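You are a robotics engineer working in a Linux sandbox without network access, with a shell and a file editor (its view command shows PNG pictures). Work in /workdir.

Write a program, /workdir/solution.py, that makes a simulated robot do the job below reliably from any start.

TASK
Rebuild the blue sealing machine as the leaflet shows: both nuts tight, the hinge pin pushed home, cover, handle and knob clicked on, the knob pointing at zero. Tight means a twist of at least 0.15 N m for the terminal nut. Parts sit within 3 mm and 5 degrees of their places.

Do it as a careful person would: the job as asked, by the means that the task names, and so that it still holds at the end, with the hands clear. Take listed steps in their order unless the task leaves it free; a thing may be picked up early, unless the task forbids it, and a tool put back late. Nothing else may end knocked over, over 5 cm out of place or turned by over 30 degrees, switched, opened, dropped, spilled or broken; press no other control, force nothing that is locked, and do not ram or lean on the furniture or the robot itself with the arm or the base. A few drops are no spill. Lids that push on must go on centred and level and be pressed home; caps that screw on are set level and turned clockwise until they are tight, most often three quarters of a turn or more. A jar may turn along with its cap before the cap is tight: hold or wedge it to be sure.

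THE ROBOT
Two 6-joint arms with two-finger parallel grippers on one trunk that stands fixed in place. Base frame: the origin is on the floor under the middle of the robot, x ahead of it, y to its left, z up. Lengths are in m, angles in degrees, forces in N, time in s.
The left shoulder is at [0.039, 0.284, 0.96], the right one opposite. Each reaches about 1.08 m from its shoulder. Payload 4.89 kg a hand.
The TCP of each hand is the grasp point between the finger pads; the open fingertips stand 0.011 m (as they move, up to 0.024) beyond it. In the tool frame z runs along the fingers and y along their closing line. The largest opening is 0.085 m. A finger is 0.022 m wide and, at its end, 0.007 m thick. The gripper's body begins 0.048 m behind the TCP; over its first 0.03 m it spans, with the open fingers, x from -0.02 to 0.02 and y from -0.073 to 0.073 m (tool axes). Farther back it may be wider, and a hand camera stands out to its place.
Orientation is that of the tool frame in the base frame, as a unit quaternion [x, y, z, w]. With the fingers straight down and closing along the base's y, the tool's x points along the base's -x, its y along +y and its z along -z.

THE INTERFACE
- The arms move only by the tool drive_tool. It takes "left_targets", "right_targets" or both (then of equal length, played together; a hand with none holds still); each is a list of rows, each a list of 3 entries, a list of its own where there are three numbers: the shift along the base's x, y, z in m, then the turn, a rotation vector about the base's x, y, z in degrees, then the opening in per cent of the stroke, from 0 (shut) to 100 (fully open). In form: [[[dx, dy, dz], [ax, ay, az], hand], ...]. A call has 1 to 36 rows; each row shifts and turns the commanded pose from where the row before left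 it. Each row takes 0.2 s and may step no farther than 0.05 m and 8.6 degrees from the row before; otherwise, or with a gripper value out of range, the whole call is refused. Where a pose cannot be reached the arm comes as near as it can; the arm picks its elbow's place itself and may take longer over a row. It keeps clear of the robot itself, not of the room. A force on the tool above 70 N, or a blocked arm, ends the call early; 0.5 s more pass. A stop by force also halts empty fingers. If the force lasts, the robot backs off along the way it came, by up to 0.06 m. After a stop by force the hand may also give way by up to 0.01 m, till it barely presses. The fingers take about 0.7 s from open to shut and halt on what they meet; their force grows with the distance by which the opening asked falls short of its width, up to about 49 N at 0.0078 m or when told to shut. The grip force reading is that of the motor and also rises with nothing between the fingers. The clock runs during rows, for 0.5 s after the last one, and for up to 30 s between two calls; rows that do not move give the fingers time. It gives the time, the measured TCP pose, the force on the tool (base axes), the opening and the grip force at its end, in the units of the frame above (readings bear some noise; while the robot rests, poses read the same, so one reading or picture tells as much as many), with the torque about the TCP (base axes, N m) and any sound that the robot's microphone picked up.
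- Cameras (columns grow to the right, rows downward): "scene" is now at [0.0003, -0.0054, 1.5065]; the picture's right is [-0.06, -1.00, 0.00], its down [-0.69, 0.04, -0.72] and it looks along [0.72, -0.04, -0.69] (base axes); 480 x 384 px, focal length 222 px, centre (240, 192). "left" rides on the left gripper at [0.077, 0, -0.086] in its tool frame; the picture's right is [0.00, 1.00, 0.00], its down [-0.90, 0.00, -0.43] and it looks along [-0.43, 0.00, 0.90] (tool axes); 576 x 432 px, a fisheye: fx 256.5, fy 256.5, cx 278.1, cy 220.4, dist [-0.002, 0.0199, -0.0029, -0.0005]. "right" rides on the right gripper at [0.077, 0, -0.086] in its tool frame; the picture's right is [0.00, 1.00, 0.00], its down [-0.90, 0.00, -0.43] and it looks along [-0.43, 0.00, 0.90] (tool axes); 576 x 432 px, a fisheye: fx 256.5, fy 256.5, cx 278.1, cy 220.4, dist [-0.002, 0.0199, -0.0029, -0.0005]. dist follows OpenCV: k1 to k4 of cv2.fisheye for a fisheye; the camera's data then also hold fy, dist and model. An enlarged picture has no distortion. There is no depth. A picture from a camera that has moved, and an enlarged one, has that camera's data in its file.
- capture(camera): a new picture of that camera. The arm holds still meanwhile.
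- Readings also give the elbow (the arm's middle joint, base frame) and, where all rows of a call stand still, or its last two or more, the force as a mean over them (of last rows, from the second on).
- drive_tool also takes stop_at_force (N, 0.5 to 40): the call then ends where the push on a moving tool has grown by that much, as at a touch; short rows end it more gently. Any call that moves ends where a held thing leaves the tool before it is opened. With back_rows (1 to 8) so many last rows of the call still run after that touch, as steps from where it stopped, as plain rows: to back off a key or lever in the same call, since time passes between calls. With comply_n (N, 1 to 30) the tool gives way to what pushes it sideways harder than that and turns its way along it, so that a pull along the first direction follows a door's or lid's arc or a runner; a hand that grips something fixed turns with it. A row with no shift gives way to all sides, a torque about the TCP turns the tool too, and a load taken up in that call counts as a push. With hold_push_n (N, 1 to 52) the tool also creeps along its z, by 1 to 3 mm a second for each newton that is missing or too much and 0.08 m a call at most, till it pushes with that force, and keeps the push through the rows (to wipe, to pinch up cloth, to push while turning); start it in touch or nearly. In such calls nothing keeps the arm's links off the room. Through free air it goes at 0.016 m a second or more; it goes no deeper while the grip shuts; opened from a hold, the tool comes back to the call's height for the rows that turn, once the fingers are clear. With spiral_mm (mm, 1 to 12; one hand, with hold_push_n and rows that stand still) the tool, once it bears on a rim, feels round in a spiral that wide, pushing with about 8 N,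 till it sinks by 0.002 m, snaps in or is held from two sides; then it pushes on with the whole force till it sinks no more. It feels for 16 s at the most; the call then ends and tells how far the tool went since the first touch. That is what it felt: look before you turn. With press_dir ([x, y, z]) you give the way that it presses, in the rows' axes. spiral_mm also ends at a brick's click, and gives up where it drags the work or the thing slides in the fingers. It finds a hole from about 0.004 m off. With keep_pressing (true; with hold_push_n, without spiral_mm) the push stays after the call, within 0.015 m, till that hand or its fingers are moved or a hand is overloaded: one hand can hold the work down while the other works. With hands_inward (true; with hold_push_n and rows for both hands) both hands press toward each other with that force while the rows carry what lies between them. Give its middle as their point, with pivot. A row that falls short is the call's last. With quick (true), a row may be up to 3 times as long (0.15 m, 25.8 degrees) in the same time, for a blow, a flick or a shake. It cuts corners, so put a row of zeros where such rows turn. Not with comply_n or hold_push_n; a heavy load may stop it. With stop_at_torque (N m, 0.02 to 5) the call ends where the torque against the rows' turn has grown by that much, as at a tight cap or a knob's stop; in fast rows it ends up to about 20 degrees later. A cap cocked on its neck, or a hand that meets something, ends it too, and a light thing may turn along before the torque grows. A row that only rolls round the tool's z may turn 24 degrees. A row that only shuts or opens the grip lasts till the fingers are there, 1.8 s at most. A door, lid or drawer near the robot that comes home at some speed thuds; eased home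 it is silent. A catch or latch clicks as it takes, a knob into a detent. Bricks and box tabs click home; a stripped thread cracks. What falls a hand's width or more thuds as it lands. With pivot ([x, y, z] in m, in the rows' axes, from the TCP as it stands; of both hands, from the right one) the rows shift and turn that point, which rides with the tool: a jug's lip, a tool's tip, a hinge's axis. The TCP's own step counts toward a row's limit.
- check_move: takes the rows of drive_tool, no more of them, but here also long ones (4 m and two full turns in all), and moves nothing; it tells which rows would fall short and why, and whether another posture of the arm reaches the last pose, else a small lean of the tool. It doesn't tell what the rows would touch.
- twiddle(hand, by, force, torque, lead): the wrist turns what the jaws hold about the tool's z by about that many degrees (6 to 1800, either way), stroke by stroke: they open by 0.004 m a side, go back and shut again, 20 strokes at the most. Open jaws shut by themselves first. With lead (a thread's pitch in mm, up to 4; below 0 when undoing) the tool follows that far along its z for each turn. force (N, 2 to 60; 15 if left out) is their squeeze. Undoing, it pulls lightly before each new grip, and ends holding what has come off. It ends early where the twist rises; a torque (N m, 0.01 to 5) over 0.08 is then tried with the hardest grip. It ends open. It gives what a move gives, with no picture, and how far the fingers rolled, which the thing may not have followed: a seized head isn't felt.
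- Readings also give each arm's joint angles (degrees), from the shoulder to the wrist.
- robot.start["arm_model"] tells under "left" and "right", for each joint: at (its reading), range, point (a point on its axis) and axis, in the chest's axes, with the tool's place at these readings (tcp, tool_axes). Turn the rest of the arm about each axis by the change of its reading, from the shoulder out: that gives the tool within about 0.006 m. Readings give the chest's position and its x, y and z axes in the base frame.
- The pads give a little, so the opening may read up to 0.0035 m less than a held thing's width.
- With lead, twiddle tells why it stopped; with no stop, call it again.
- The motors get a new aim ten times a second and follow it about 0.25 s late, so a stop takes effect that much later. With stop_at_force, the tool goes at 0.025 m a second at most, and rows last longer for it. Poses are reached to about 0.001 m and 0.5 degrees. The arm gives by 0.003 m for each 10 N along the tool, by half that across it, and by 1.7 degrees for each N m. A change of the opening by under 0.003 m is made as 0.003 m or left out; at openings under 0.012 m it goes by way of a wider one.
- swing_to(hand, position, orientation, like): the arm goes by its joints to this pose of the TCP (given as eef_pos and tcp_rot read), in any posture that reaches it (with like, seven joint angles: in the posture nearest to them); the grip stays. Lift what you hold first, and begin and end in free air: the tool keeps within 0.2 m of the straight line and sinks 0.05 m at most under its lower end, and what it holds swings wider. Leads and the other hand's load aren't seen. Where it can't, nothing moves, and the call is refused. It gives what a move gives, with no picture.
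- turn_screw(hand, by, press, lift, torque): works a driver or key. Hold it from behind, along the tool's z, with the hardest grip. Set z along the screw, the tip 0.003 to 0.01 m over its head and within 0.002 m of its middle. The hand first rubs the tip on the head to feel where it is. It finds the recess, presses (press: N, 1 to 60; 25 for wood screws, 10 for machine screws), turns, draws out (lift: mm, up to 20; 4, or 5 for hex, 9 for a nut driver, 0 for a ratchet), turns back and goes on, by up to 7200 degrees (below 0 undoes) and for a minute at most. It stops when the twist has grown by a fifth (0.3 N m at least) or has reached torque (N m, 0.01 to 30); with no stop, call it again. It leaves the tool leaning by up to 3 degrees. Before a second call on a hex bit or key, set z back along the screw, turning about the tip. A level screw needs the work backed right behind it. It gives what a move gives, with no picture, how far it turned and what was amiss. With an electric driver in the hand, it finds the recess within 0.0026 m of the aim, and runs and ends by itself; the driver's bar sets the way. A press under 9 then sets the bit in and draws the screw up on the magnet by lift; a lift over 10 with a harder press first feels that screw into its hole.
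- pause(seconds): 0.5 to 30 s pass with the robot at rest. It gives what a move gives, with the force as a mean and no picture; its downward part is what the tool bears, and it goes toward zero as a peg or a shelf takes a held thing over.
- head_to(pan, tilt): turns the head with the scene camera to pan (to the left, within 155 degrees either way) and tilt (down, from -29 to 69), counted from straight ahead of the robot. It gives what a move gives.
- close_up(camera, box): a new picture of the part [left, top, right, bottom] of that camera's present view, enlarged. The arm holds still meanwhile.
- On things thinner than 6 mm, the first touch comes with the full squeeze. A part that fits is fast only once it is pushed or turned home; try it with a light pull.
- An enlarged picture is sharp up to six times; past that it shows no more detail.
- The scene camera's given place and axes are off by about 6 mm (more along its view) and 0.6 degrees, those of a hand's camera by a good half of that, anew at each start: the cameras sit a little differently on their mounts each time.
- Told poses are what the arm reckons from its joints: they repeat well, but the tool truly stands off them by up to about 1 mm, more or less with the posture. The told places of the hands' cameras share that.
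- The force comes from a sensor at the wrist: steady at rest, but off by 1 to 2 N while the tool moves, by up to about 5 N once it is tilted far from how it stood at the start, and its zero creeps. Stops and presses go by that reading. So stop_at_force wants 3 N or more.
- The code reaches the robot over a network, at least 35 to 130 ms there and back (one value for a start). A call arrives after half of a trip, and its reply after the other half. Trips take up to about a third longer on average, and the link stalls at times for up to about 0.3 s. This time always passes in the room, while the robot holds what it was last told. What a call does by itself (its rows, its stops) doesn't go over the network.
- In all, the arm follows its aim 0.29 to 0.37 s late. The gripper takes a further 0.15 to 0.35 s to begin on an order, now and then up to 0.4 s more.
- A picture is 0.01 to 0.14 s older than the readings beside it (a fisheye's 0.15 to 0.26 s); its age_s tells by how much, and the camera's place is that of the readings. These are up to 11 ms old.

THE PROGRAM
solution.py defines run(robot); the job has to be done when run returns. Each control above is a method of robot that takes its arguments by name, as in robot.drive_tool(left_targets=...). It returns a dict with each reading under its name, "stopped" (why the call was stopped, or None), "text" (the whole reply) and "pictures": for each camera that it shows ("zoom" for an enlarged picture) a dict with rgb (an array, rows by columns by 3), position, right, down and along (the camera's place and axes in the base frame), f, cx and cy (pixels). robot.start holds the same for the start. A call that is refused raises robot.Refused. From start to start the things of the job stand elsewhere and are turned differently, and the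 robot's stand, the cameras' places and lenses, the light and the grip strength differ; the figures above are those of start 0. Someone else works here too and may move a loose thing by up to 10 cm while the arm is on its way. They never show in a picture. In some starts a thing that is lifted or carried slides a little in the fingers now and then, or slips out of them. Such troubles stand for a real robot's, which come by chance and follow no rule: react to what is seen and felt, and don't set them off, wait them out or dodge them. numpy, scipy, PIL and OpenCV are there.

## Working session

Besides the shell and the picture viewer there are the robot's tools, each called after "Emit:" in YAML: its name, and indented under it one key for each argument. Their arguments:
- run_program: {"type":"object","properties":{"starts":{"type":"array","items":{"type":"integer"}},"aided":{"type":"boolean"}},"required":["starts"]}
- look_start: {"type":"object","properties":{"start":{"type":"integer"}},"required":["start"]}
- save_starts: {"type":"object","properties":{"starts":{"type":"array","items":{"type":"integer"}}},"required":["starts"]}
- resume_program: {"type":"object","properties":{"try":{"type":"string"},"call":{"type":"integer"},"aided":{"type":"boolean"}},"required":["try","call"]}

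Start 0 reads:
time: 0.0
left_eef_pos: [0.621, 0.197, 1.0751]
left_tcp_rot: [0.0, 1.0, 0.0, 0.001]
left_force: [0.0, 0.0, 0.0]
left_torque: [0.0, 0.0, 0.0]
left_finger_gap: 0.0853
left_grasp_force: 0.0
left_joint angles: [8.9, 13.7, 0.0, 84.6, 98.3, 90.1, 8.9]
left_elbow: [0.1579, 0.398, 1.3731]
right_eef_pos: [0.5117, -0.2294, 1.0903]
right_tcp_rot: [0.001, 1.0, 0.0, -0.001]
right_force: [0.0, 0.0, 0.0]
right_torque: [0.0, 0.0, 0.0]
right_finger_gap: 0.0853
right_grasp_force: 0.1
right_joint angles: [7.0, -2.2, 0.0, 99.9, 97.5, 90.0, 7.1]
right_elbow: [0.0431, -0.4148, 1.3852]
chest position: [0.0, 0.0, 0.96]
chest axes: [[1.0, 0.0, 0.0], [0.0, 1.0, 0.0], [0.0, 0.0, 1.0]]
head pan, tilt: [-3.6, 43.9]
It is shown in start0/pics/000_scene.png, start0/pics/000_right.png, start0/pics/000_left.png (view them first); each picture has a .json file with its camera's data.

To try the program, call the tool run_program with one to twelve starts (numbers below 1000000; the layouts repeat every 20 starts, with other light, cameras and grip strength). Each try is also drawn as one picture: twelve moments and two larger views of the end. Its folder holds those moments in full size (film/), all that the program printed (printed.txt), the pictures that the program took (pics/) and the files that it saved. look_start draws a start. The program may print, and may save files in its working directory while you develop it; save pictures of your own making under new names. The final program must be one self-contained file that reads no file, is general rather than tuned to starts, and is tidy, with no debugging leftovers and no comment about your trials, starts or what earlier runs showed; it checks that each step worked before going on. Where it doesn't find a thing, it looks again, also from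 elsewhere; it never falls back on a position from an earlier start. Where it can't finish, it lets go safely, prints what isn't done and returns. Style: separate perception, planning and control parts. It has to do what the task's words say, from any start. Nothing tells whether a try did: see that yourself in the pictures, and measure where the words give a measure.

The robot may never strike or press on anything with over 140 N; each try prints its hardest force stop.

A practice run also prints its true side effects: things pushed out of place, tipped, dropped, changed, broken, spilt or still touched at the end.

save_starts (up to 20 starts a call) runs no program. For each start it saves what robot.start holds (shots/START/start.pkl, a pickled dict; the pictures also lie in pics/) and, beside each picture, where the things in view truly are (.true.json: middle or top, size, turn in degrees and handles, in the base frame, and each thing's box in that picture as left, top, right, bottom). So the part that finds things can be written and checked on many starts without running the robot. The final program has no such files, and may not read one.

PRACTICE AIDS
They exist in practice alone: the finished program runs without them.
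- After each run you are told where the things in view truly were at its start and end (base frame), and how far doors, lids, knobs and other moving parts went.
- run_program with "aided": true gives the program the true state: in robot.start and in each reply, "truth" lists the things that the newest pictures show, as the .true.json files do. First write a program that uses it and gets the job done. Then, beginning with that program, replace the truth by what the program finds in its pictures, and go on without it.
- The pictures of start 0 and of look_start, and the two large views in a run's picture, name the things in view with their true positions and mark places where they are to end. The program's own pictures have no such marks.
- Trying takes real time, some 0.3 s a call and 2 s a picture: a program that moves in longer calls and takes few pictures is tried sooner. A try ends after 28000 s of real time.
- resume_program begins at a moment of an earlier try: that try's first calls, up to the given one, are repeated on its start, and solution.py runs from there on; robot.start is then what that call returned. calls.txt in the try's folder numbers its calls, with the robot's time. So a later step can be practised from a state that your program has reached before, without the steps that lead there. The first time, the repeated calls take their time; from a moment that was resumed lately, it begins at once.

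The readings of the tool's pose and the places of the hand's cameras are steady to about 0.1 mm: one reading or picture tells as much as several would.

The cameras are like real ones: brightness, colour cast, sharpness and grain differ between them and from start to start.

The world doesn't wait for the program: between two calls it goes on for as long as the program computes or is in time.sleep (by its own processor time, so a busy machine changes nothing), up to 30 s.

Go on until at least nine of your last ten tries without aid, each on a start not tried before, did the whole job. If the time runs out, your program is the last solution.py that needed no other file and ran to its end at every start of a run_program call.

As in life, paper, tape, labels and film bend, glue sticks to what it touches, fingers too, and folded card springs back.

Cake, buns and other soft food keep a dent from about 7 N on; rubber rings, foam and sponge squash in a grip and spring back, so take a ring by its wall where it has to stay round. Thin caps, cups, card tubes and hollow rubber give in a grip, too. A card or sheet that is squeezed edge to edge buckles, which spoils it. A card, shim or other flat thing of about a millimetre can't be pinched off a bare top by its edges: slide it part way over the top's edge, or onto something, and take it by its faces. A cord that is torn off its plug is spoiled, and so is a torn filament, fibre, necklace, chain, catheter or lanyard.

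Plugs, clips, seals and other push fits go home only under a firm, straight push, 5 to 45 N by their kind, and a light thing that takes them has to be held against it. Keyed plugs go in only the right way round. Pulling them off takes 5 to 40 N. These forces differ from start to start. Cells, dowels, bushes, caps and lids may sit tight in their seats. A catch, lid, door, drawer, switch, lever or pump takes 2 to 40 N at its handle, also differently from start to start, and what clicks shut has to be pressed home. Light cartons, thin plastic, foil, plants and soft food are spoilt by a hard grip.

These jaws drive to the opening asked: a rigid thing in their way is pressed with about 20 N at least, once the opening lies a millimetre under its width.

```bash
cd /workdir; ls -laR . | head -50; cat start0/pics/*.json; nproc; free -g; python3 -V; pip list 2>/dev/null
```

```text
.:
total 16
drwxr-xr-x  4 agent agent 4096 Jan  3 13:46 .
drwxr-xr-x 22 root  root  4096 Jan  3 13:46 ..
drwxr-xr-x  2 agent agent 4096 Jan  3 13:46 pics
drwxr-xr-x  3 agent agent 4096 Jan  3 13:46 start0

./pics:
total 8
drwxr-xr-x 2 agent agent 4096 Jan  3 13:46 .
drwxr-xr-x 4 agent agent 4096 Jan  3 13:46 ..

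./start0:
total 12
drwxr-xr-x 3 agent agent 4096 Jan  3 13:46 .
drwxr-xr-x 4 agent agent 4096 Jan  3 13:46 ..
drwxr-xr-x 2 agent agent 4096 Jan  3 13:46 pics

./start0/pics:
total 1024
drwxr-xr-x 2 agent agent   4096 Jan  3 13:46 .
drwxr-xr-x 3 agent agent   4096 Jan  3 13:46 ..
-rw-r--r-- 1 agent agent    271 Jan  1  1970 000_left.json
-rw-r--r-- 1 agent agent 391206 Jan  1  1970 000_left.png
-rw-r--r-- 1 agent agent    272 Jan  1  1970 000_right.json
-rw-r--r-- 1 agent agent 379606 Jan  1  1970 000_right.png
-rw-r--r-- 1 agent agent    199 Jan  1  1970 000_scene.json
-rw-r--r-- 1 agent agent 252429 Jan  1  1970 000_scene.png
{"position": [0.5442, 0.196, 1.1606], "right": [0.0002, 1.0, 0.0008], "down": [0.9026, -0.0006, 0.4303], "along": [0.4303, 0.0007, -0.9026], "f": 256.5, "cx": 278.1, "cy": 220.4, "fy": 256.5, "dist": [-0.002, 0.0199, -0.0029, -0.0005], "model": "fisheye", "age_s": 0.158}{"position": [0.4355, -0.2307, 1.1775], "right": [0.0021, 1.0, 0.001], "down": [0.9043, -0.0023, 0.4269], "along": [0.4269, 0.0001, -0.9043], "f": 256.5, "cx": 278.1, "cy": 220.4, "fy": 256.5, "dist": [-0.002, 0.0199, -0.0029, -0.0005], "model": "fisheye", "age_s": 0.183}{"position": [0.0003, -0.0054, 1.5065], "right": [-0.0623, -0.9981, 0.0], "down": [-0.6922, 0.0432, -0.7204], "along": [0.719, -0.0449, -0.6936], "f": 222.5, "cx": 240.0, "cy": 192.0, "age_s": 0.029}2
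               total        used        free      shared  buff/cache   available
Mem:               3           0           3           0           0           3
Swap:              0           0           0
Python 3.13.15
```

View /workdir/start0/pics/000_scene.png

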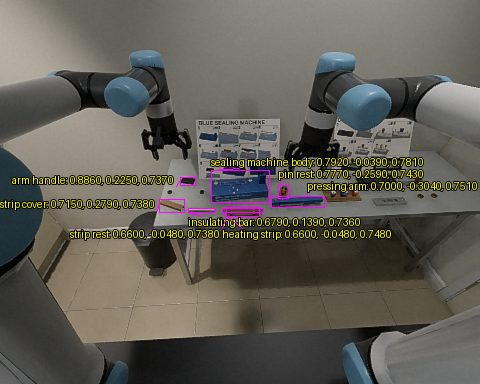

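View /workdir/start0/pics/000_right.png

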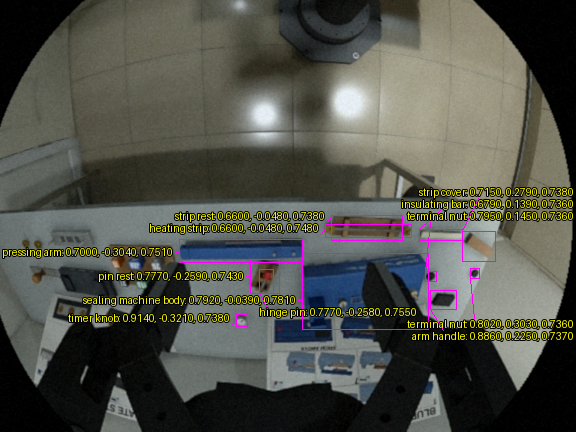

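View /workdir/start0/pics/000_left.png

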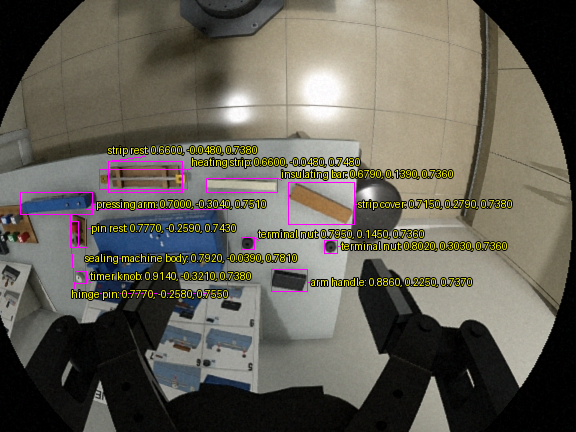

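Emit:
save_starts:
  starts: [0,1,2,3,4,5,6,7,8,9,10,11,12,13,14,15,16,17,18,19]

```text
shots/0: start.pkl, pics/000_scene.true.json, pics/000_right.true.json, pics/000_left.true.json
shots/1: start.pkl, pics/000_scene.true.json, pics/000_right.true.json, pics/000_left.true.json
shots/2: start.pkl, pics/000_scene.true.json, pics/000_right.true.json, pics/000_left.true.json
shots/3: start.pkl, pics/000_scene.true.json, pics/000_right.true.json, pics/000_left.true.json
shots/4: start.pkl, pics/000_scene.true.json, pics/000_right.true.json, pics/000_left.true.json
shots/5: start.pkl, pics/000_scene.true.json, pics/000_right.true.json, pics/000_left.true.json
shots/6: start.pkl, pics/000_scene.true.json, pics/000_right.true.json, pics/000_left.true.json
shots/7: start.pkl, pics/000_scene.true.json, pics/000_right.true.json, pics/000_left.true.json
shots/8: start.pkl, pics/000_scene.true.json, pics/000_right.true.json, pics/000_left.true.json
shots/9: start.pkl, pics/000_scene.true.json, pics/000_right.true.json, pics/000_left.true.json
shots/10: start.pkl, pics/000_scene.true.json, pics/000_right.true.json, pics/000_left.true.json
shots/11: start.pkl, pics/000_scene.true.json, pics/000_right.true.json, pics/000_left.true.json
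shots/12: start.pkl, pics/000_scene.true.json, pics/000_right.true.json, pics/000_left.true.json
shots/13: start.pkl, pics/000_scene.true.json, pics/000_right.true.json, pics/000_left.true.json
shots/14: start.pkl, pics/000_scene.true.json, pics/000_right.true.json, pics/000_left.true.json
shots/15: start.pkl, pics/000_scene.true.json, pics/000_right.true.json, pics/000_left.true.json
shots/16: start.pkl, pics/000_scene.true.json, pics/000_right.true.json, pics/000_left.true.json
shots/17: start.pkl, pics/000_scene.true.json, pics/000_right.true.json, pics/000_left.true.json
shots/18: start.pkl, pics/000_scene.true.json, pics/000_right.true.json, pics/000_left.true.json
shots/19: start.pkl, pics/000_scene.true.json, pics/000_right.true.json, pics/000_left.true.json
```

```bash
cd /workdir; ls -R shots | head -40; cat shots/0/pics/*scene.true.json; python3 -c "
import numpy, scipy, cv2, PIL; print(numpy.__version__, scipy.__version__, cv2.__version__, PIL.__version__)"; python3 -c "import matplotlib"; python3 -c "import numba"; which gcc g++
```

```text
shots:
0
1
10
11
12
13
14
15
16
17
18
19
2
3
4
5
6
7
8
9

shots/0:
pics
start.pkl

shots/0/pics:
000_left.json
000_left.png
000_left.true.json
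000_right.json
000_right.png
000_right.true.json
000_scene.json
000_scene.png
000_scene.true.json

shots/1:
pics
start.pkl
{"time_s": 0.0, "things": [{"name": "sealing machine body", "centre": [0.792, -0.039, 0.781], "size": [0.27, 0.11, 0.103], "yaw": -85.0, "tilt": 0, "foot_top_z": [0.73, 0.833], "box": [211, 170, 269, 202]}, {"name": "insulating bar", "centre": [0.679, 0.139, 0.736], "size": [0.12, 0.014, 0.012], "yaw": -93.0, "tilt": 0, "foot_top_z": [0.73, 0.742], "box": [188, 208, 215, 212]}, {"name": "heating strip", "centre": [0.66, -0.048, 0.748], "size": [0.184, 0.016, 0.004], "yaw": -93.0, "tilt": 0, "foot_top_z": [0.746, 0.75], "box": [222, 208, 263, 212]}, {"name": "pressing arm", "centre": [0.7, -0.304, 0.751], "size": [0.242, 0.026, 0.042], "yaw": -88.0, "tilt": 0, "foot_top_z": [0.73, 0.772], "box": [271, 196, 324, 207]}, {"name": "hinge pin", "centre": [0.777, -0.258, 0.755], "size": [0.016, 0.064, 0.016], "yaw": -110.0, "tilt": 9, "foot_top_z": [0.746, 0.764]}, {"name": "terminal nut", "centre": [0.802, 0.303, 0.736], "size": [0.023, 0.023, 0.013], "yaw": -9.0, "tilt": 0, "foot_top_z": [0.73, 0.743]}, {"name": "terminal nut", "centre": [0.795, 0.145, 0.736], "size": [0.023, 0.023, 0.013], "yaw": 72.0, "tilt": 0, "foot_top_z": [0.73, 0.743]}, {"name": "strip cover", "centre": [0.715, 0.279, 0.738], "size": [0.116, 0.027, 0.016], "yaw": -115.0, "tilt": 0, "foot_top_z": [0.73, 0.746], "box": [159, 199, 184, 212]}, {"name": "arm handle", "centre": [0.886, 0.225, 0.737], "size": [0.068, 0.036, 0.015], "yaw": 77.0, "tilt": 0, "foot_top_z": [0.73, 0.745], "box": [180, 177, 195, 185]}, {"name": "timer knob", "centre": [0.914, -0.321, 0.738], "size": [0.024, 0.024, 0.016], "yaw": -123.0, "tilt": 0, "foot_top_z": [0.73, 0.746]}, {"name": "strip rest", "centre": [0.66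, -0.048, 0.738], "size": [0.15, 0.04, 0.016], "yaw": -93.0, "tilt": 0, "foot_top_z": [0.73, 0.746], "box": [226, 207, 259, 216]}, {"name": "pin rest", "centre": [0.777, -0.259, 0.743], "size": [0.04, 0.075, 0.027], "yaw": -110.0, "tilt": 0, "foot_top_z": [0.73, 0.757], "box": [278, 185, 288, 198]}]}2.3.5 1.16.1 4.12.0 12.3.0Traceback (most recent call last):
  File "<string>", line 1, in <module>
    import matplotlib
ModuleNotFoundError: No module named 'matplotlib'
Traceback (most recent call last):
  File "<string>", line 1, in <module>
    import numba
ModuleNotFoundError: No module named 'numba'
which: no gcc in (/usr/local/sbin:/usr/local/bin:/usr/sbin:/usr/bin:/sbin:/bin)
which: no g++ in (/usr/local/sbin:/usr/local/bin:/usr/sbin:/usr/bin:/sbin:/bin)
```

```bash
cd /workdir; python3 -c "
import pickle, numpy as np
d=pickle.load(open('shots/0/start.pkl','rb'))
for k,v in d.items():
    if k=='pictures':
        for c,p in v.items(): print(c,{a:(b.shape if hasattr(b,'shape') else b) for a,b in p.items()})
    else: print(k,repr(v))
"
python3 - <<'E'
import json,glob
for s in range(20):
    T={}
    for c in ['scene','left','right']:
        for t in json.load(open(f'/workdir/shots/{s}/pics/000_{c}.true.json'))['things']:
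            T[(t['name'],tuple(t['centre']))]=t
    print('start',s)
    for k,t in T.items(): print('   ',t['name'],t['centre'],t['size'],t['yaw'],t['tilt'],t['foot_top_z'], {a:b for a,b in t.items() if a not in ('name','centre','size','yaw','tilt','foot_top_z','box')})
E
```

```text
stopped None
text 'time: 0.0\nleft_eef_pos: [0.621, 0.197, 1.0751]\nleft_tcp_rot: [0.0, 1.0, 0.0, 0.001]\nleft_force: [0.0, 0.0, 0.0]\nleft_torque: [0.0, 0.0, 0.0]\nleft_finger_gap: 0.0853\nleft_grasp_force: 0.0\nleft_joint angles: [8.9, 13.7, 0.0, 84.6, 98.3, 90.1, 8.9]\nleft_elbow: [0.1579, 0.398, 1.3731]\nright_eef_pos: [0.5117, -0.2294, 1.0903]\nright_tcp_rot: [0.001, 1.0, 0.0, -0.001]\nright_force: [0.0, 0.0, 0.0]\nright_torque: [0.0, 0.0, 0.0]\nright_finger_gap: 0.0853\nright_grasp_force: 0.1\nright_joint angles: [7.0, -2.2, 0.0, 99.9, 97.5, 90.0, 7.1]\nright_elbow: [0.0431, -0.4148, 1.3852]\nchest position: [0.0, 0.0, 0.96]\nchest axes: [[1.0, 0.0, 0.0], [0.0, 1.0, 0.0], [0.0, 0.0, 1.0]]\nhead pan, tilt: [-3.6, 43.9]'
time 0.0
left_eef_pos [0.621, 0.197, 1.0751]
left_tcp_rot [0.0, 1.0, 0.0, 0.001]
left_force [0.0, 0.0, 0.0]
left_torque [0.0, 0.0, 0.0]
left_finger_gap 0.0853
left_grasp_force 0.0
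left_joint angles [8.9, 13.7, 0.0, 84.6, 98.3, 90.1, 8.9]
left_elbow [0.1579, 0.398, 1.3731]
right_eef_pos [0.5117, -0.2294, 1.0903]
right_tcp_rot [0.001, 1.0, 0.0, -0.001]
right_force [0.0, 0.0, 0.0]
right_torque [0.0, 0.0, 0.0]
right_finger_gap 0.0853
right_grasp_force 0.1
right_joint angles [7.0, -2.2, 0.0, 99.9, 97.5, 90.0, 7.1]
right_elbow [0.0431, -0.4148, 1.3852]
chest position [0.0, 0.0, 0.96]
chest axes [[1.0, 0.0, 0.0], [0.0, 1.0, 0.0], [0.0, 0.0, 1.0]]
head pan, tilt [-3.6, 43.9]
scene {'position': (3,), 'right': (3,), 'down': (3,), 'along': (3,), 'f': 222.5, 'cx': 240.0, 'cy': 192.0, 'age_s': 0.029, 'rgb': (384, 480, 3)}
right {'position': (3,), 'right': (3,), 'down': (3,), 'along': (3,), 'f': 256.5, 'cx': 278.1, 'cy': 220.4, 'fy': 256.5, 'dist': (4,), 'model': 'fisheye', 'age_s': 0.183, 'rgb': (432, 576, 3)}
left {'position': (3,), 'right': (3,), 'down': (3,), 'along': (3,), 'f': 256.5, 'cx': 278.1, 'cy': 220.4, 'fy': 256.5, 'dist': (4,), 'model': 'fisheye', 'age_s': 0.158, 'rgb': (432, 576, 3)}
arm_model {'left': {'at': [8.88, 13.67, 0.0, 84.56, 98.29, 90.06, 8.89], 'range': [[-170.0, 170.0], [-95.0, 112.0], [0.0, 0.0], [2.0, 164.0], [-66.0, 273.0], [-170.0, 170.0], [-175.0, 175.0]], 'point': [[0.06, 0.42, 0.0], [0.0387, 0.2837, 0.0], [0.0387, 0.2837, 0.0], [0.1581, 0.3976, 0.413], [0.5414, 0.3377, 0.3569], [0.5218, 0.2122, 0.3569], [0.6208, 0.1968, 0.257]], 'axis': [[0.0, 0.0, -1.0], [0.1544, 0.988, 0.0], [0.0, 0.0, 0.0], [0.1544, 0.988, 0.0], [-0.1544, -0.988, 0.0], [0.988, -0.1544, 0.0011], [-0.0012, -0.0008, 1.0]], 'slides': [False, False, False, False, False, False, False], 'tcp': [0.6209, 0.1969, 0.115], 'tool_axes': [[-1.0, -0.0001, -0.0012], [-0.0001, 1.0, 0.0008], [0.0012, 0.0008, -1.0]]}, 'right': {'at': [6.99, -2.25, 0.0, 99.87, 97.51, 89.95, 7.07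], 'range': [[-170.0, 170.0], [-95.0, 112.0], [0.0, 0.0], [2.0, 164.0], [-66.0, 273.0], [-170.0, 170.0], [-175.0, 175.0]], 'point': [[0.06, -0.42, 0.0], [0.0432, -0.283, 0.0], [0.0432, -0.283, 0.0], [0.0426, -0.4151, 0.4247], [0.4283, -0.3678, 0.3727], [0.4128, -0.2418, 0.3727], [0.5119, -0.2295, 0.2725]], 'axis': [[0.0, 0.0, 1.0], [-0.1216, 0.9926, 0.0], [0.0, 0.0, 0.0], [-0.1216, 0.9926, 0.0], [0.1216, -0.9926, 0.0], [-0.9926, -0.1216, 0.0019], [-0.002, 0.0006, -1.0]], 'slides': [False, False, False, False, False, False, False], 'tcp': [0.5116, -0.2295, 0.1305], 'tool_axes': [[-1.0, 0.0014, 0.002], [0.0014, 1.0, 0.0006], [-0.002, 0.0006, -1.0]]}}
start 0
    sealing machine body [0.792, -0.039, 0.781] [0.27, 0.11, 0.103] -85.0 0 [0.73, 0.833] {}
    insulating bar [0.679, 0.139, 0.736] [0.12, 0.014, 0.012] -93.0 0 [0.73, 0.742] {}
    heating strip [0.66, -0.048, 0.748] [0.184, 0.016, 0.004] -93.0 0 [0.746, 0.75] {}
    pressing arm [0.7, -0.304, 0.751] [0.242, 0.026, 0.042] -88.0 0 [0.73, 0.772] {}
    hinge pin [0.777, -0.258, 0.755] [0.016, 0.064, 0.016] -110.0 9 [0.746, 0.764] {}
    terminal nut [0.802, 0.303, 0.736] [0.023, 0.023, 0.013] -9.0 0 [0.73, 0.743] {}
    terminal nut [0.795, 0.145, 0.736] [0.023, 0.023, 0.013] 72.0 0 [0.73, 0.743] {}
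    strip cover [0.715, 0.279, 0.738] [0.116, 0.027, 0.016] -115.0 0 [0.73, 0.746] {}
    arm handle [0.886, 0.225, 0.737] [0.068, 0.036, 0.015] 77.0 0 [0.73, 0.745] {}
    timer knob [0.914, -0.321, 0.738] [0.024, 0.024, 0.016] -123.0 0 [0.73, 0.746] {}
    strip rest [0.66, -0.048, 0.738] [0.15, 0.04, 0.016] -93.0 0 [0.73, 0.746] {}
    pin rest [0.777, -0.259, 0.743] [0.04, 0.075, 0.027] -110.0 0 [0.73, 0.757] {}
start 1
    sealing machine body [0.793, -0.069, 0.781] [0.27, 0.11, 0.103] -94.0 0 [0.73, 0.833] {}
    insulating bar [0.614, 0.182, 0.736] [0.12, 0.014, 0.012] -96.0 0 [0.73, 0.742] {}
    heating strip [0.676, 0.0, 0.748] [0.184, 0.016, 0.004] -94.0 0 [0.746, 0.75] {}
    pressing arm [0.681, -0.349, 0.751] [0.242, 0.026, 0.042] 115.0 0 [0.73, 0.772] {}
    hinge pin [0.819, -0.278, 0.755] [0.016, 0.064, 0.016] -93.0 9 [0.746, 0.764] {}
    terminal nut [0.786, 0.238, 0.736] [0.023, 0.023, 0.013] -85.0 0 [0.73, 0.743] {}
    terminal nut [0.832, 0.133, 0.736] [0.023, 0.023, 0.013] 68.0 0 [0.73, 0.743] {}
    strip cover [0.675, 0.167, 0.738] [0.116, 0.027, 0.016] -70.0 0 [0.73, 0.746] {}
    arm handle [0.983, 0.229, 0.737] [0.068, 0.036, 0.015] 174.0 0 [0.73, 0.745] {}
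    timer knob [0.824, -0.339, 0.738] [0.024, 0.024, 0.016] 103.0 0 [0.73, 0.746] {}
    strip rest [0.676, 0.0, 0.738] [0.15, 0.04, 0.016] -94.0 0 [0.73, 0.746] {}
start 2
    sealing machine body [0.795, -0.117, 0.781] [0.27, 0.11, 0.103] -91.0 0 [0.73, 0.833] {}
    insulating bar [0.655, 0.092, 0.736] [0.12, 0.014, 0.012] -116.0 0 [0.73, 0.742] {}
    heating strip [0.688, -0.095, 0.748] [0.184, 0.016, 0.004] -97.0 0 [0.746, 0.75] {}
    pressing arm [0.655, -0.339, 0.751] [0.242, 0.026, 0.042] -101.0 0 [0.73, 0.772] {}
    hinge pin [0.8, -0.345, 0.755] [0.016, 0.064, 0.016] -110.0 9 [0.746, 0.764] {}
    terminal nut [0.898, 0.16, 0.736] [0.023, 0.023, 0.013] 100.0 0 [0.73, 0.743] {}
    terminal nut [0.837, 0.083, 0.736] [0.023, 0.023, 0.013] -177.0 0 [0.73, 0.743] {}
    strip cover [0.748, 0.147, 0.738] [0.116, 0.027, 0.016] 98.0 0 [0.73, 0.746] {}
    arm handle [0.969, 0.226, 0.737] [0.068, 0.036, 0.015] -146.0 0 [0.73, 0.745] {}
    timer knob [0.79, -0.442, 0.738] [0.024, 0.024, 0.016] -148.0 0 [0.73, 0.746] {}
    strip rest [0.688, -0.095, 0.738] [0.15, 0.04, 0.016] -97.0 0 [0.73, 0.746] {}
    pin rest [0.799, -0.346, 0.743] [0.04, 0.075, 0.027] -110.0 0 [0.73, 0.757] {}
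    year block [0.706, -0.553, 0.753] [0.022, 0.021, 0.031] -90.0 0 [0.738, 0.769] {}
    day block [0.761, -0.553, 0.753] [0.022, 0.021, 0.031] -90.0 0 [0.738, 0.769] {}
    leaflet [0.967, -0.104, 0.863] [0.42, 0.193, 0.265] -90.0 0 [0.73, 0.995] {}
start 3
    sealing machine body [0.795, -0.077, 0.781] [0.27, 0.11, 0.103] -88.0 0 [0.73, 0.833] {}
    insulating bar [0.643, 0.21, 0.736] [0.12, 0.014, 0.012] -113.0 0 [0.73, 0.742] {}
    heating strip [0.673, -0.081, 0.748] [0.184, 0.016, 0.004] -101.0 0 [0.746, 0.75] {}
    pressing arm [0.689, -0.314, 0.751] [0.242, 0.026, 0.042] -90.0 0 [0.73, 0.772] {}
    hinge pin [0.786, -0.264, 0.755] [0.016, 0.064, 0.016] -78.0 9 [0.746, 0.764] {}
    terminal nut [0.79, 0.264, 0.736] [0.023, 0.023, 0.013] -177.0 0 [0.73, 0.743] {}
    terminal nut [0.657, 0.104, 0.736] [0.023, 0.023, 0.013] -166.0 0 [0.73, 0.743] {}
    strip cover [0.748, 0.255, 0.738] [0.116, 0.027, 0.016] -86.0 0 [0.73, 0.746] {}
    arm handle [0.859, 0.259, 0.737] [0.068, 0.036, 0.015] -52.0 0 [0.73, 0.745] {}
    timer knob [0.795, -0.363, 0.738] [0.024, 0.024, 0.016] 150.0 0 [0.73, 0.746] {}
    pin rest [0.786, -0.265, 0.743] [0.04, 0.075, 0.027] -78.0 0 [0.73, 0.757] {}
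    year block [0.733, -0.501, 0.753] [0.022, 0.021, 0.031] -88.0 0 [0.738, 0.769] {}
    day block [0.788, -0.499, 0.753] [0.022, 0.021, 0.031] -88.0 0 [0.738, 0.769] {}
    strip rest [0.673, -0.081, 0.738] [0.15, 0.04, 0.016] -101.0 0 [0.73, 0.746] {}
    month block [0.735, -0.556, 0.753] [0.031, 0.021, 0.031] -88.0 0 [0.738, 0.769] {}
    month block [0.79, -0.554, 0.753] [0.031, 0.021, 0.031] -88.0 0 [0.738, 0.769] {}
start 4
    sealing machine body [0.771, -0.118, 0.781] [0.27, 0.11, 0.103] -93.0 0 [0.73, 0.833] {}
    insulating bar [0.636, 0.211, 0.736] [0.12, 0.014, 0.012] 87.0 0 [0.73, 0.742] {}
    heating strip [0.646, 0.033, 0.748] [0.184, 0.016, 0.004] -97.0 0 [0.746, 0.75] {}
    pressing arm [0.645, -0.296, 0.751] [0.242, 0.026, 0.042] -88.0 0 [0.73, 0.772] {}
    hinge pin [0.754, -0.322, 0.755] [0.016, 0.064, 0.016] -89.0 9 [0.746, 0.764] {}
    terminal nut [0.868, 0.179, 0.736] [0.023, 0.023, 0.013] -97.0 0 [0.73, 0.743] {}
    terminal nut [0.786, 0.122, 0.736] [0.023, 0.023, 0.013] -111.0 0 [0.73, 0.743] {}
    strip cover [0.726, 0.207, 0.738] [0.116, 0.027, 0.016] -114.0 0 [0.73, 0.746] {}
    arm handle [0.955, 0.151, 0.737] [0.068, 0.036, 0.015] -104.0 0 [0.73, 0.745] {}
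    timer knob [0.796, -0.413, 0.738] [0.024, 0.024, 0.016] 5.0 0 [0.73, 0.746] {}
    strip rest [0.646, 0.033, 0.738] [0.15, 0.04, 0.016] -97.0 0 [0.73, 0.746] {}
    year block [0.646, -0.537, 0.753] [0.022, 0.021, 0.031] -95.0 0 [0.738, 0.769] {}
    pin rest [0.754, -0.323, 0.743] [0.04, 0.075, 0.027] -89.0 0 [0.73, 0.757] {}
    day block [0.701, -0.542, 0.753] [0.022, 0.021, 0.031] -95.0 0 [0.738, 0.769] {}
    month block [0.641, -0.592, 0.753] [0.031, 0.021, 0.031] -95.0 0 [0.738, 0.769] {}
start 5
    sealing machine body [0.812, -0.003, 0.781] [0.27, 0.11, 0.103] 84.0 0 [0.73, 0.833] {}
    insulating bar [0.645, -0.02, 0.736] [0.12, 0.014, 0.012] -106.0 0 [0.73, 0.742] {}
    heating strip [0.712, 0.001, 0.748] [0.184, 0.016, 0.004] -97.0 0 [0.746, 0.75] {}
    pressing arm [0.686, -0.235, 0.751] [0.242, 0.026, 0.042] -90.0 0 [0.73, 0.772] {}
    hinge pin [0.792, -0.251, 0.755] [0.016, 0.064, 0.016] -125.0 9 [0.746, 0.764] {}
    terminal nut [0.869, 0.3, 0.736] [0.023, 0.023, 0.013] 38.0 0 [0.73, 0.743] {}
    terminal nut [0.927, 0.178, 0.736] [0.023, 0.023, 0.013] 85.0 0 [0.73, 0.743] {}
    strip cover [0.806, 0.246, 0.738] [0.116, 0.027, 0.016] -86.0 0 [0.73, 0.746] {}
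    arm handle [0.947, 0.246, 0.737] [0.068, 0.036, 0.015] -106.0 0 [0.73, 0.745] {}
    timer knob [0.824, -0.389, 0.738] [0.024, 0.024, 0.016] 168.0 0 [0.73, 0.746] {}
    year block [0.702, -0.48, 0.753] [0.022, 0.021, 0.031] -96.0 0 [0.738, 0.769] {}
    pin rest [0.791, -0.251, 0.743] [0.04, 0.075, 0.027] -125.0 0 [0.73, 0.757] {}
    day block [0.756, -0.486, 0.753] [0.022, 0.021, 0.031] -96.0 0 [0.738, 0.769] {}
    month block [0.696, -0.534, 0.753] [0.031, 0.021, 0.031] -96.0 0 [0.738, 0.769] {}
    month block [0.75, -0.54, 0.753] [0.031, 0.021, 0.031] -96.0 0 [0.738, 0.769] {}
    type board [0.723, -0.537, 0.734] [0.17, 0.115, 0.008] -96.0 0 [0.73, 0.738] {}
start 6
    sealing machine body [0.675, -0.067, 0.781] [0.27, 0.11, 0.103] -44.0 0 [0.73, 0.833] {}
    insulating bar [0.337, 0.018, 0.736] [0.12, 0.014, 0.012] -42.0 0 [0.73, 0.742] {}
    heating strip [0.551, -0.109, 0.748] [0.184, 0.016, 0.004] -39.0 0 [0.746, 0.75] {}
    pressing arm [0.706, -0.288, 0.751] [0.242, 0.026, 0.042] 144.0 0 [0.73, 0.772] {}
    hinge pin [0.799, -0.232, 0.755] [0.016, 0.064, 0.016] -61.0 9 [0.746, 0.764] {}
    terminal nut [0.502, 0.186, 0.736] [0.023, 0.023, 0.013] 25.0 0 [0.73, 0.743] {}
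    terminal nut [0.493, 0.082, 0.736] [0.023, 0.023, 0.013] 180.0 0 [0.73, 0.743] {}
    strip cover [0.412, 0.044, 0.738] [0.116, 0.027, 0.016] -71.0 0 [0.73, 0.746] {}
    arm handle [0.56, 0.242, 0.737] [0.068, 0.036, 0.015] 90.0 0 [0.73, 0.745] {}
    timer knob [0.911, -0.163, 0.738] [0.024, 0.024, 0.016] -136.0 0 [0.73, 0.746] {}
    strip rest [0.551, -0.109, 0.738] [0.15, 0.04, 0.016] -39.0 0 [0.73, 0.746] {}
    pin rest [0.799, -0.233, 0.743] [0.04, 0.075, 0.027] -61.0 0 [0.73, 0.757] {}
    leaflet [0.791, 0.097, 0.863] [0.42, 0.193, 0.265] -40.0 0 [0.73, 0.995] {}
start 7
    sealing machine body [0.774, 0.154, 0.781] [0.27, 0.11, 0.103] -85.0 0 [0.73, 0.833] {}
    insulating bar [0.699, 0.381, 0.736] [0.12, 0.014, 0.012] -64.0 0 [0.73, 0.742] {}
    heating strip [0.648, 0.194, 0.748] [0.184, 0.016, 0.004] -98.0 0 [0.746, 0.75] {}
    pressing arm [0.697, -0.121, 0.751] [0.242, 0.026, 0.042] -76.0 0 [0.73, 0.772] {}
    hinge pin [0.786, -0.022, 0.755] [0.016, 0.064, 0.016] -84.0 9 [0.746, 0.764] {}
    terminal nut [0.776, 0.395, 0.736] [0.023, 0.023, 0.013] -101.0 0 [0.73, 0.743] {}
    terminal nut [0.794, 0.353, 0.736] [0.023, 0.023, 0.013] 117.0 0 [0.73, 0.743] {}
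    strip cover [0.713, 0.482, 0.738] [0.116, 0.027, 0.016] 3.0 0 [0.73, 0.746] {}
    arm handle [0.866, 0.442, 0.737] [0.068, 0.036, 0.015] 129.0 0 [0.73, 0.745] {}
    timer knob [1.011, -0.106, 0.738] [0.024, 0.024, 0.016] -176.0 0 [0.73, 0.746] {}
    strip rest [0.648, 0.194, 0.738] [0.15, 0.04, 0.016] -98.0 0 [0.73, 0.746] {}
    pin rest [0.786, -0.023, 0.743] [0.04, 0.075, 0.027] -84.0 0 [0.73, 0.757] {}
    year block [0.766, -0.303, 0.753] [0.022, 0.021, 0.031] -83.0 0 [0.738, 0.769] {}
    day block [0.821, -0.296, 0.753] [0.022, 0.021, 0.031] -83.0 0 [0.738, 0.769] {}
    month block [0.773, -0.358, 0.753] [0.031, 0.021, 0.031] -83.0 0 [0.738, 0.769] {}
start 8
    sealing machine body [0.744, -0.02, 0.781] [0.27, 0.11, 0.103] -38.0 0 [0.73, 0.833] {}
    insulating bar [0.523, -0.044, 0.736] [0.12, 0.014, 0.012] -39.0 0 [0.73, 0.742] {}
    heating strip [0.671, -0.121, 0.748] [0.184, 0.016, 0.004] -42.0 0 [0.746, 0.75] {}
    pressing arm [0.882, -0.275, 0.751] [0.242, 0.026, 0.042] -44.0 0 [0.73, 0.772] {}
    hinge pin [0.895, -0.169, 0.755] [0.016, 0.064, 0.016] -12.0 9 [0.746, 0.764] {}
    terminal nut [0.597, 0.164, 0.736] [0.023, 0.023, 0.013] -50.0 0 [0.73, 0.743] {}
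    terminal nut [0.571, 0.073, 0.736] [0.023, 0.023, 0.013] -43.0 0 [0.73, 0.743] {}
    strip cover [0.53, 0.015, 0.738] [0.116, 0.027, 0.016] -48.0 0 [0.73, 0.746] {}
    arm handle [0.608, 0.259, 0.737] [0.068, 0.036, 0.015] 64.0 0 [0.73, 0.745] {}
    timer knob [0.957, -0.244, 0.738] [0.024, 0.024, 0.016] -2.0 0 [0.73, 0.746] {}
    strip rest [0.671, -0.121, 0.738] [0.15, 0.04, 0.016] -42.0 0 [0.73, 0.746] {}
    pin rest [0.896, -0.169, 0.743] [0.04, 0.075, 0.027] -12.0 0 [0.73, 0.757] {}
    leaflet [0.881, 0.105, 0.863] [0.42, 0.193, 0.265] -40.0 0 [0.73, 0.995] {}
start 9
    sealing machine body [0.799, -0.035, 0.781] [0.27, 0.11, 0.103] -44.0 0 [0.73, 0.833] {}
    insulating bar [0.491, 0.088, 0.736] [0.12, 0.014, 0.012] -28.0 0 [0.73, 0.742] {}
    heating strip [0.689, -0.069, 0.748] [0.184, 0.016, 0.004] -49.0 0 [0.746, 0.75] {}
    pressing arm [0.835, -0.251, 0.751] [0.242, 0.026, 0.042] -46.0 0 [0.73, 0.772] {}
    hinge pin [0.944, -0.151, 0.755] [0.016, 0.064, 0.016] -52.0 9 [0.746, 0.764] {}
    terminal nut [0.711, 0.161, 0.736] [0.023, 0.023, 0.013] -40.0 0 [0.73, 0.743] {}
    terminal nut [0.67, 0.191, 0.736] [0.023, 0.023, 0.013] 158.0 0 [0.73, 0.743] {}
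    strip cover [0.551, 0.167, 0.738] [0.116, 0.027, 0.016] -47.0 0 [0.73, 0.746] {}
    arm handle [0.73, 0.278, 0.737] [0.068, 0.036, 0.015] 175.0 0 [0.73, 0.745] {}
    timer knob [1.002, -0.216, 0.738] [0.024, 0.024, 0.016] 173.0 0 [0.73, 0.746] {}
    leaflet [0.948, 0.103, 0.863] [0.42, 0.193, 0.265] -49.0 0 [0.73, 0.995] {}
    strip rest [0.689, -0.069, 0.738] [0.15, 0.04, 0.016] -49.0 0 [0.73, 0.746] {}
start 10
    sealing machine body [0.817, -0.078, 0.781] [0.27, 0.11, 0.103] -47.0 0 [0.73, 0.833] {}
    insulating bar [0.541, 0.061, 0.736] [0.12, 0.014, 0.012] 116.0 0 [0.73, 0.742] {}
    heating strip [0.631, -0.109, 0.748] [0.184, 0.016, 0.004] -49.0 0 [0.746, 0.75] {}
    pressing arm [0.862, -0.299, 0.751] [0.242, 0.026, 0.042] -58.0 0 [0.73, 0.772] {}
    hinge pin [1.021, -0.188, 0.755] [0.016, 0.064, 0.016] -57.0 9 [0.746, 0.764] {}
    terminal nut [0.61, 0.154, 0.736] [0.023, 0.023, 0.013] -95.0 0 [0.73, 0.743] {}
    terminal nut [0.694, 0.074, 0.736] [0.023, 0.023, 0.013] -110.0 0 [0.73, 0.743] {}
    strip cover [0.562, 0.125, 0.738] [0.116, 0.027, 0.016] -51.0 0 [0.73, 0.746] {}
    arm handle [0.751, 0.304, 0.737] [0.068, 0.036, 0.015] 109.0 0 [0.73, 0.745] {}
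    timer knob [0.949, -0.258, 0.738] [0.024, 0.024, 0.016] -164.0 0 [0.73, 0.746] {}
    strip rest [0.631, -0.109, 0.738] [0.15, 0.04, 0.016] -49.0 0 [0.73, 0.746] {}
start 11
    sealing machine body [0.882, -0.09, 0.781] [0.27, 0.11, 0.103] -100.0 0 [0.73, 0.833] {}
    insulating bar [0.975, 0.245, 0.736] [0.12, 0.014, 0.012] -25.0 0 [0.73, 0.742] {}
    heating strip [0.751, -0.017, 0.748] [0.184, 0.016, 0.004] -86.0 0 [0.746, 0.75] {}
    pressing arm [0.724, -0.264, 0.751] [0.242, 0.026, 0.042] -76.0 0 [0.73, 0.772] {}
    hinge pin [0.864, -0.302, 0.755] [0.016, 0.064, 0.016] -116.0 9 [0.746, 0.764] {}
    terminal nut [0.879, 0.147, 0.736] [0.023, 0.023, 0.013] 63.0 0 [0.73, 0.743] {}
    terminal nut [0.834, 0.097, 0.736] [0.023, 0.023, 0.013] 86.0 0 [0.73, 0.743] {}
    strip cover [0.791, 0.214, 0.738] [0.116, 0.027, 0.016] -20.0 0 [0.73, 0.746] {}
    arm handle [0.952, 0.131, 0.737] [0.068, 0.036, 0.015] -94.0 0 [0.73, 0.745] {}
    timer knob [0.796, -0.419, 0.738] [0.024, 0.024, 0.016] 174.0 0 [0.73, 0.746] {}
    year block [0.778, -0.527, 0.753] [0.022, 0.021, 0.031] -94.0 0 [0.738, 0.769] {}
    pin rest [0.863, -0.303, 0.743] [0.04, 0.075, 0.027] -116.0 0 [0.73, 0.757] {}
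    day block [0.833, -0.531, 0.753] [0.022, 0.021, 0.031] -94.0 0 [0.738, 0.769] {}
    month block [0.774, -0.582, 0.753] [0.031, 0.021, 0.031] -94.0 0 [0.738, 0.769] {}
    month block [0.829, -0.586, 0.753] [0.031, 0.021, 0.031] -94.0 0 [0.738, 0.769] {}
    type board [0.802, -0.584, 0.734] [0.17, 0.115, 0.008] -94.0 0 [0.73, 0.738] {}
start 12
    sealing machine body [0.778, -0.141, 0.781] [0.27, 0.11, 0.103] 88.0 0 [0.73, 0.833] {}
    insulating bar [0.619, -0.01, 0.736] [0.12, 0.014, 0.012] 90.0 0 [0.73, 0.742] {}
    heating strip [0.674, -0.083, 0.748] [0.184, 0.016, 0.004] -89.0 0 [0.746, 0.75] {}
    pressing arm [0.662, -0.351, 0.751] [0.242, 0.026, 0.042] -88.0 0 [0.73, 0.772] {}
    hinge pin [0.838, -0.353, 0.755] [0.016, 0.064, 0.016] -89.0 9 [0.746, 0.764] {}
    terminal nut [0.803, 0.066, 0.736] [0.023, 0.023, 0.013] -92.0 0 [0.73, 0.743] {}
    terminal nut [0.8, 0.14, 0.736] [0.023, 0.023, 0.013] 78.0 0 [0.73, 0.743] {}
    strip cover [0.701, 0.088, 0.738] [0.116, 0.027, 0.016] 167.0 0 [0.73, 0.746] {}
    arm handle [0.767, 0.208, 0.737] [0.068, 0.036, 0.015] 118.0 0 [0.73, 0.745] {}
    timer knob [0.858, -0.415, 0.738] [0.024, 0.024, 0.016] 4.0 0 [0.73, 0.746] {}
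    strip rest [0.674, -0.083, 0.738] [0.15, 0.04, 0.016] -89.0 0 [0.73, 0.746] {}
start 13
    sealing machine body [0.872, -0.081, 0.781] [0.27, 0.11, 0.103] -92.0 0 [0.73, 0.833] {}
    insulating bar [0.72, 0.21, 0.736] [0.12, 0.014, 0.012] -82.0 0 [0.73, 0.742] {}
    heating strip [0.749, -0.05, 0.748] [0.184, 0.016, 0.004] -91.0 0 [0.746, 0.75] {}
    pressing arm [0.745, -0.29, 0.751] [0.242, 0.026, 0.042] 84.0 0 [0.73, 0.772] {}
    hinge pin [0.92, -0.258, 0.755] [0.016, 0.064, 0.016] -86.0 9 [0.746, 0.764] {}
    terminal nut [0.91, 0.175, 0.736] [0.023, 0.023, 0.013] -39.0 0 [0.73, 0.743] {}
    terminal nut [0.708, 0.078, 0.736] [0.023, 0.023, 0.013] 121.0 0 [0.73, 0.743] {}
    strip cover [0.843, 0.233, 0.738] [0.116, 0.027, 0.016] -88.0 0 [0.73, 0.746] {}
    arm handle [1.016, 0.24, 0.737] [0.068, 0.036, 0.015] -121.0 0 [0.73, 0.745] {}
    timer knob [0.98, -0.373, 0.738] [0.024, 0.024, 0.016] 35.0 0 [0.73, 0.746] {}
    year block [0.839, -0.514, 0.753] [0.022, 0.021, 0.031] -85.0 0 [0.738, 0.769] {}
    month block [0.844, -0.569, 0.753] [0.031, 0.021, 0.031] -85.0 0 [0.738, 0.769] {}
    day block [0.894, -0.509, 0.753] [0.022, 0.021, 0.031] -85.0 0 [0.738, 0.769] {}
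    strip rest [0.749, -0.05, 0.738] [0.15, 0.04, 0.016] -91.0 0 [0.73, 0.746] {}
start 14
    sealing machine body [0.676, -0.016, 0.781] [0.27, 0.11, 0.103] -39.0 0 [0.73, 0.833] {}
    insulating bar [0.406, -0.048, 0.736] [0.12, 0.014, 0.012] -34.0 0 [0.73, 0.742] {}
    heating strip [0.514, -0.041, 0.748] [0.184, 0.016, 0.004] -23.0 0 [0.746, 0.75] {}
    pressing arm [0.734, -0.239, 0.751] [0.242, 0.026, 0.042] -65.0 0 [0.73, 0.772] {}
    hinge pin [0.813, -0.135, 0.755] [0.016, 0.064, 0.016] -40.0 9 [0.746, 0.764] {}
    terminal nut [0.442, 0.181, 0.736] [0.023, 0.023, 0.013] 2.0 0 [0.73, 0.743] {}
    terminal nut [0.567, 0.205, 0.736] [0.023, 0.023, 0.013] -140.0 0 [0.73, 0.743] {}
    strip cover [0.347, 0.067, 0.738] [0.116, 0.027, 0.016] -105.0 0 [0.73, 0.746] {}
    arm handle [0.528, 0.26, 0.737] [0.068, 0.036, 0.015] 99.0 0 [0.73, 0.745] {}
    timer knob [0.877, -0.322, 0.738] [0.024, 0.024, 0.016] 126.0 0 [0.73, 0.746] {}
    strip rest [0.514, -0.041, 0.738] [0.15, 0.04, 0.016] -23.0 0 [0.73, 0.746] {}
    leaflet [0.812, 0.106, 0.863] [0.42, 0.193, 0.265] -38.0 0 [0.73, 0.995] {}
    pin rest [0.814, -0.135, 0.743] [0.04, 0.075, 0.027] -40.0 0 [0.73, 0.757] {}
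start 15
    sealing machine body [0.847, -0.008, 0.781] [0.27, 0.11, 0.103] -94.0 0 [0.73, 0.833] {}
    insulating bar [0.698, 0.201, 0.736] [0.12, 0.014, 0.012] 95.0 0 [0.73, 0.742] {}
    heating strip [0.722, 0.033, 0.748] [0.184, 0.016, 0.004] -113.0 0 [0.746, 0.75] {}
    pressing arm [0.71, -0.213, 0.751] [0.242, 0.026, 0.042] 72.0 0 [0.73, 0.772] {}
    hinge pin [0.819, -0.189, 0.755] [0.016, 0.064, 0.016] -86.0 9 [0.746, 0.764] {}
    terminal nut [0.965, 0.246, 0.736] [0.023, 0.023, 0.013] -66.0 0 [0.73, 0.743] {}
    terminal nut [0.788, 0.207, 0.736] [0.023, 0.023, 0.013] 164.0 0 [0.73, 0.743] {}
    strip cover [0.84, 0.26, 0.738] [0.116, 0.027, 0.016] -89.0 0 [0.73, 0.746] {}
    arm handle [0.894, 0.237, 0.737] [0.068, 0.036, 0.015] 85.0 0 [0.73, 0.745] {}
    timer knob [0.899, -0.289, 0.738] [0.024, 0.024, 0.016] -106.0 0 [0.73, 0.746] {}
    strip rest [0.722, 0.033, 0.738] [0.15, 0.04, 0.016] -113.0 0 [0.73, 0.746] {}
    pin rest [0.819, -0.189, 0.743] [0.04, 0.075, 0.027] -86.0 0 [0.73, 0.757] {}
start 16
    sealing machine body [0.86, 0.032, 0.781] [0.27, 0.11, 0.103] -91.0 0 [0.73, 0.833] {}
    insulating bar [0.744, 0.228, 0.736] [0.12, 0.014, 0.012] -178.0 0 [0.73, 0.742] {}
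    heating strip [0.722, 0.044, 0.748] [0.184, 0.016, 0.004] -94.0 0 [0.746, 0.75] {}
    pressing arm [0.743, -0.206, 0.751] [0.242, 0.026, 0.042] -98.0 0 [0.73, 0.772] {}
    hinge pin [0.836, -0.221, 0.755] [0.016, 0.064, 0.016] -111.0 9 [0.746, 0.764] {}
    terminal nut [0.898, 0.361, 0.736] [0.023, 0.023, 0.013] 93.0 0 [0.73, 0.743] {}
    terminal nut [0.892, 0.258, 0.736] [0.023, 0.023, 0.013] 123.0 0 [0.73, 0.743] {}
    strip cover [0.78, 0.319, 0.738] [0.116, 0.027, 0.016] -69.0 0 [0.73, 0.746] {}
    arm handle [1.009, 0.336, 0.737] [0.068, 0.036, 0.015] -148.0 0 [0.73, 0.745] {}
    timer knob [1.005, -0.229, 0.738] [0.024, 0.024, 0.016] -136.0 0 [0.73, 0.746] {}
    strip rest [0.722, 0.044, 0.738] [0.15, 0.04, 0.016] -94.0 0 [0.73, 0.746] {}
start 17
    sealing machine body [0.847, 0.076, 0.781] [0.27, 0.11, 0.103] -82.0 0 [0.73, 0.833] {}
    insulating bar [0.685, 0.047, 0.736] [0.12, 0.014, 0.012] 92.0 0 [0.73, 0.742] {}
    heating strip [0.724, 0.112, 0.748] [0.184, 0.016, 0.004] -87.0 0 [0.746, 0.75] {}
    pressing arm [0.855, -0.206, 0.751] [0.242, 0.026, 0.042] -2.0 0 [0.73, 0.772] {}
    hinge pin [0.83, -0.126, 0.755] [0.016, 0.064, 0.016] -106.0 9 [0.746, 0.764] {}
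    terminal nut [1.01, 0.376, 0.736] [0.023, 0.023, 0.013] -78.0 0 [0.73, 0.743] {}
    terminal nut [0.841, 0.29, 0.736] [0.023, 0.023, 0.013] 120.0 0 [0.73, 0.743] {}
    strip cover [0.708, 0.339, 0.738] [0.116, 0.027, 0.016] 95.0 0 [0.73, 0.746] {}
    arm handle [0.819, 0.38, 0.737] [0.068, 0.036, 0.015] -12.0 0 [0.73, 0.745] {}
    timer knob [0.922, -0.287, 0.738] [0.024, 0.024, 0.016] -104.0 0 [0.73, 0.746] {}
    pin rest [0.83, -0.126, 0.743] [0.04, 0.075, 0.027] -106.0 0 [0.73, 0.757] {}
    strip rest [0.724, 0.112, 0.738] [0.15, 0.04, 0.016] -87.0 0 [0.73, 0.746] {}
    year block [0.803, -0.379, 0.753] [0.022, 0.021, 0.031] -87.0 0 [0.738, 0.769] {}
    day block [0.858, -0.376, 0.753] [0.022, 0.021, 0.031] -87.0 0 [0.738, 0.769] {}
start 18
    sealing machine body [0.785, -0.031, 0.781] [0.27, 0.11, 0.103] -84.0 0 [0.73, 0.833] {}
    insulating bar [0.616, 0.261, 0.736] [0.12, 0.014, 0.012] -90.0 0 [0.73, 0.742] {}
    heating strip [0.643, 0.021, 0.748] [0.184, 0.016, 0.004] -97.0 0 [0.746, 0.75] {}
    pressing arm [0.67, -0.223, 0.751] [0.242, 0.026, 0.042] -78.0 0 [0.73, 0.772] {}
    hinge pin [0.778, -0.244, 0.755] [0.016, 0.064, 0.016] -62.0 9 [0.746, 0.764] {}
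    terminal nut [0.761, 0.283, 0.736] [0.023, 0.023, 0.013] -7.0 0 [0.73, 0.743] {}
    terminal nut [0.768, 0.172, 0.736] [0.023, 0.023, 0.013] 79.0 0 [0.73, 0.743] {}
    strip cover [0.685, 0.193, 0.738] [0.116, 0.027, 0.016] -86.0 0 [0.73, 0.746] {}
    arm handle [0.834, 0.28, 0.737] [0.068, 0.036, 0.015] -157.0 0 [0.73, 0.745] {}
    timer knob [0.778, -0.321, 0.738] [0.024, 0.024, 0.016] -50.0 0 [0.73, 0.746] {}
    year block [0.739, -0.467, 0.753] [0.022, 0.021, 0.031] -87.0 0 [0.738, 0.769] {}
    pin rest [0.778, -0.244, 0.743] [0.04, 0.075, 0.027] -62.0 0 [0.73, 0.757] {}
    day block [0.794, -0.465, 0.753] [0.022, 0.021, 0.031] -87.0 0 [0.738, 0.769] {}
    month block [0.741, -0.522, 0.753] [0.031, 0.021, 0.031] -87.0 0 [0.738, 0.769] {}
    strip rest [0.643, 0.021, 0.738] [0.15, 0.04, 0.016] -97.0 0 [0.73, 0.746] {}
    month block [0.796, -0.52, 0.753] [0.031, 0.021, 0.031] -87.0 0 [0.738, 0.769] {}
start 19
    sealing machine body [0.849, -0.072, 0.781] [0.27, 0.11, 0.103] -99.0 0 [0.73, 0.833] {}
    insulating bar [0.691, 0.187, 0.736] [0.12, 0.014, 0.012] -96.0 0 [0.73, 0.742] {}
    heating strip [0.728, -0.017, 0.748] [0.184, 0.016, 0.004] -83.0 0 [0.746, 0.75] {}
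    pressing arm [0.704, -0.254, 0.751] [0.242, 0.026, 0.042] -113.0 0 [0.73, 0.772] {}
    hinge pin [0.828, -0.25, 0.755] [0.016, 0.064, 0.016] -97.0 9 [0.746, 0.764] {}
    terminal nut [0.75, 0.136, 0.736] [0.023, 0.023, 0.013] -144.0 0 [0.73, 0.743] {}
    terminal nut [0.905, 0.092, 0.736] [0.023, 0.023, 0.013] -162.0 0 [0.73, 0.743] {}
    strip cover [0.763, 0.23, 0.738] [0.116, 0.027, 0.016] 92.0 0 [0.73, 0.746] {}
    arm handle [0.885, 0.201, 0.737] [0.068, 0.036, 0.015] -91.0 0 [0.73, 0.745] {}
    timer knob [0.859, -0.351, 0.738] [0.024, 0.024, 0.016] 11.0 0 [0.73, 0.746] {}
    pin rest [0.828, -0.251, 0.743] [0.04, 0.075, 0.027] -97.0 0 [0.73, 0.757] {}
    year block [0.727, -0.52, 0.753] [0.022, 0.021, 0.031] -96.0 0 [0.738, 0.769] {}
    day block [0.782, -0.526, 0.753] [0.022, 0.021, 0.031] -96.0 0 [0.738, 0.769] {}
    strip rest [0.728, -0.017, 0.738] [0.15, 0.04, 0.016] -83.0 0 [0.73, 0.746] {}
    month block [0.722, -0.575, 0.753] [0.031, 0.021, 0.031] -96.0 0 [0.738, 0.769] {}
    month block [0.777, -0.581, 0.753] [0.031, 0.021, 0.031] -96.0 0 [0.738, 0.769] {}
```

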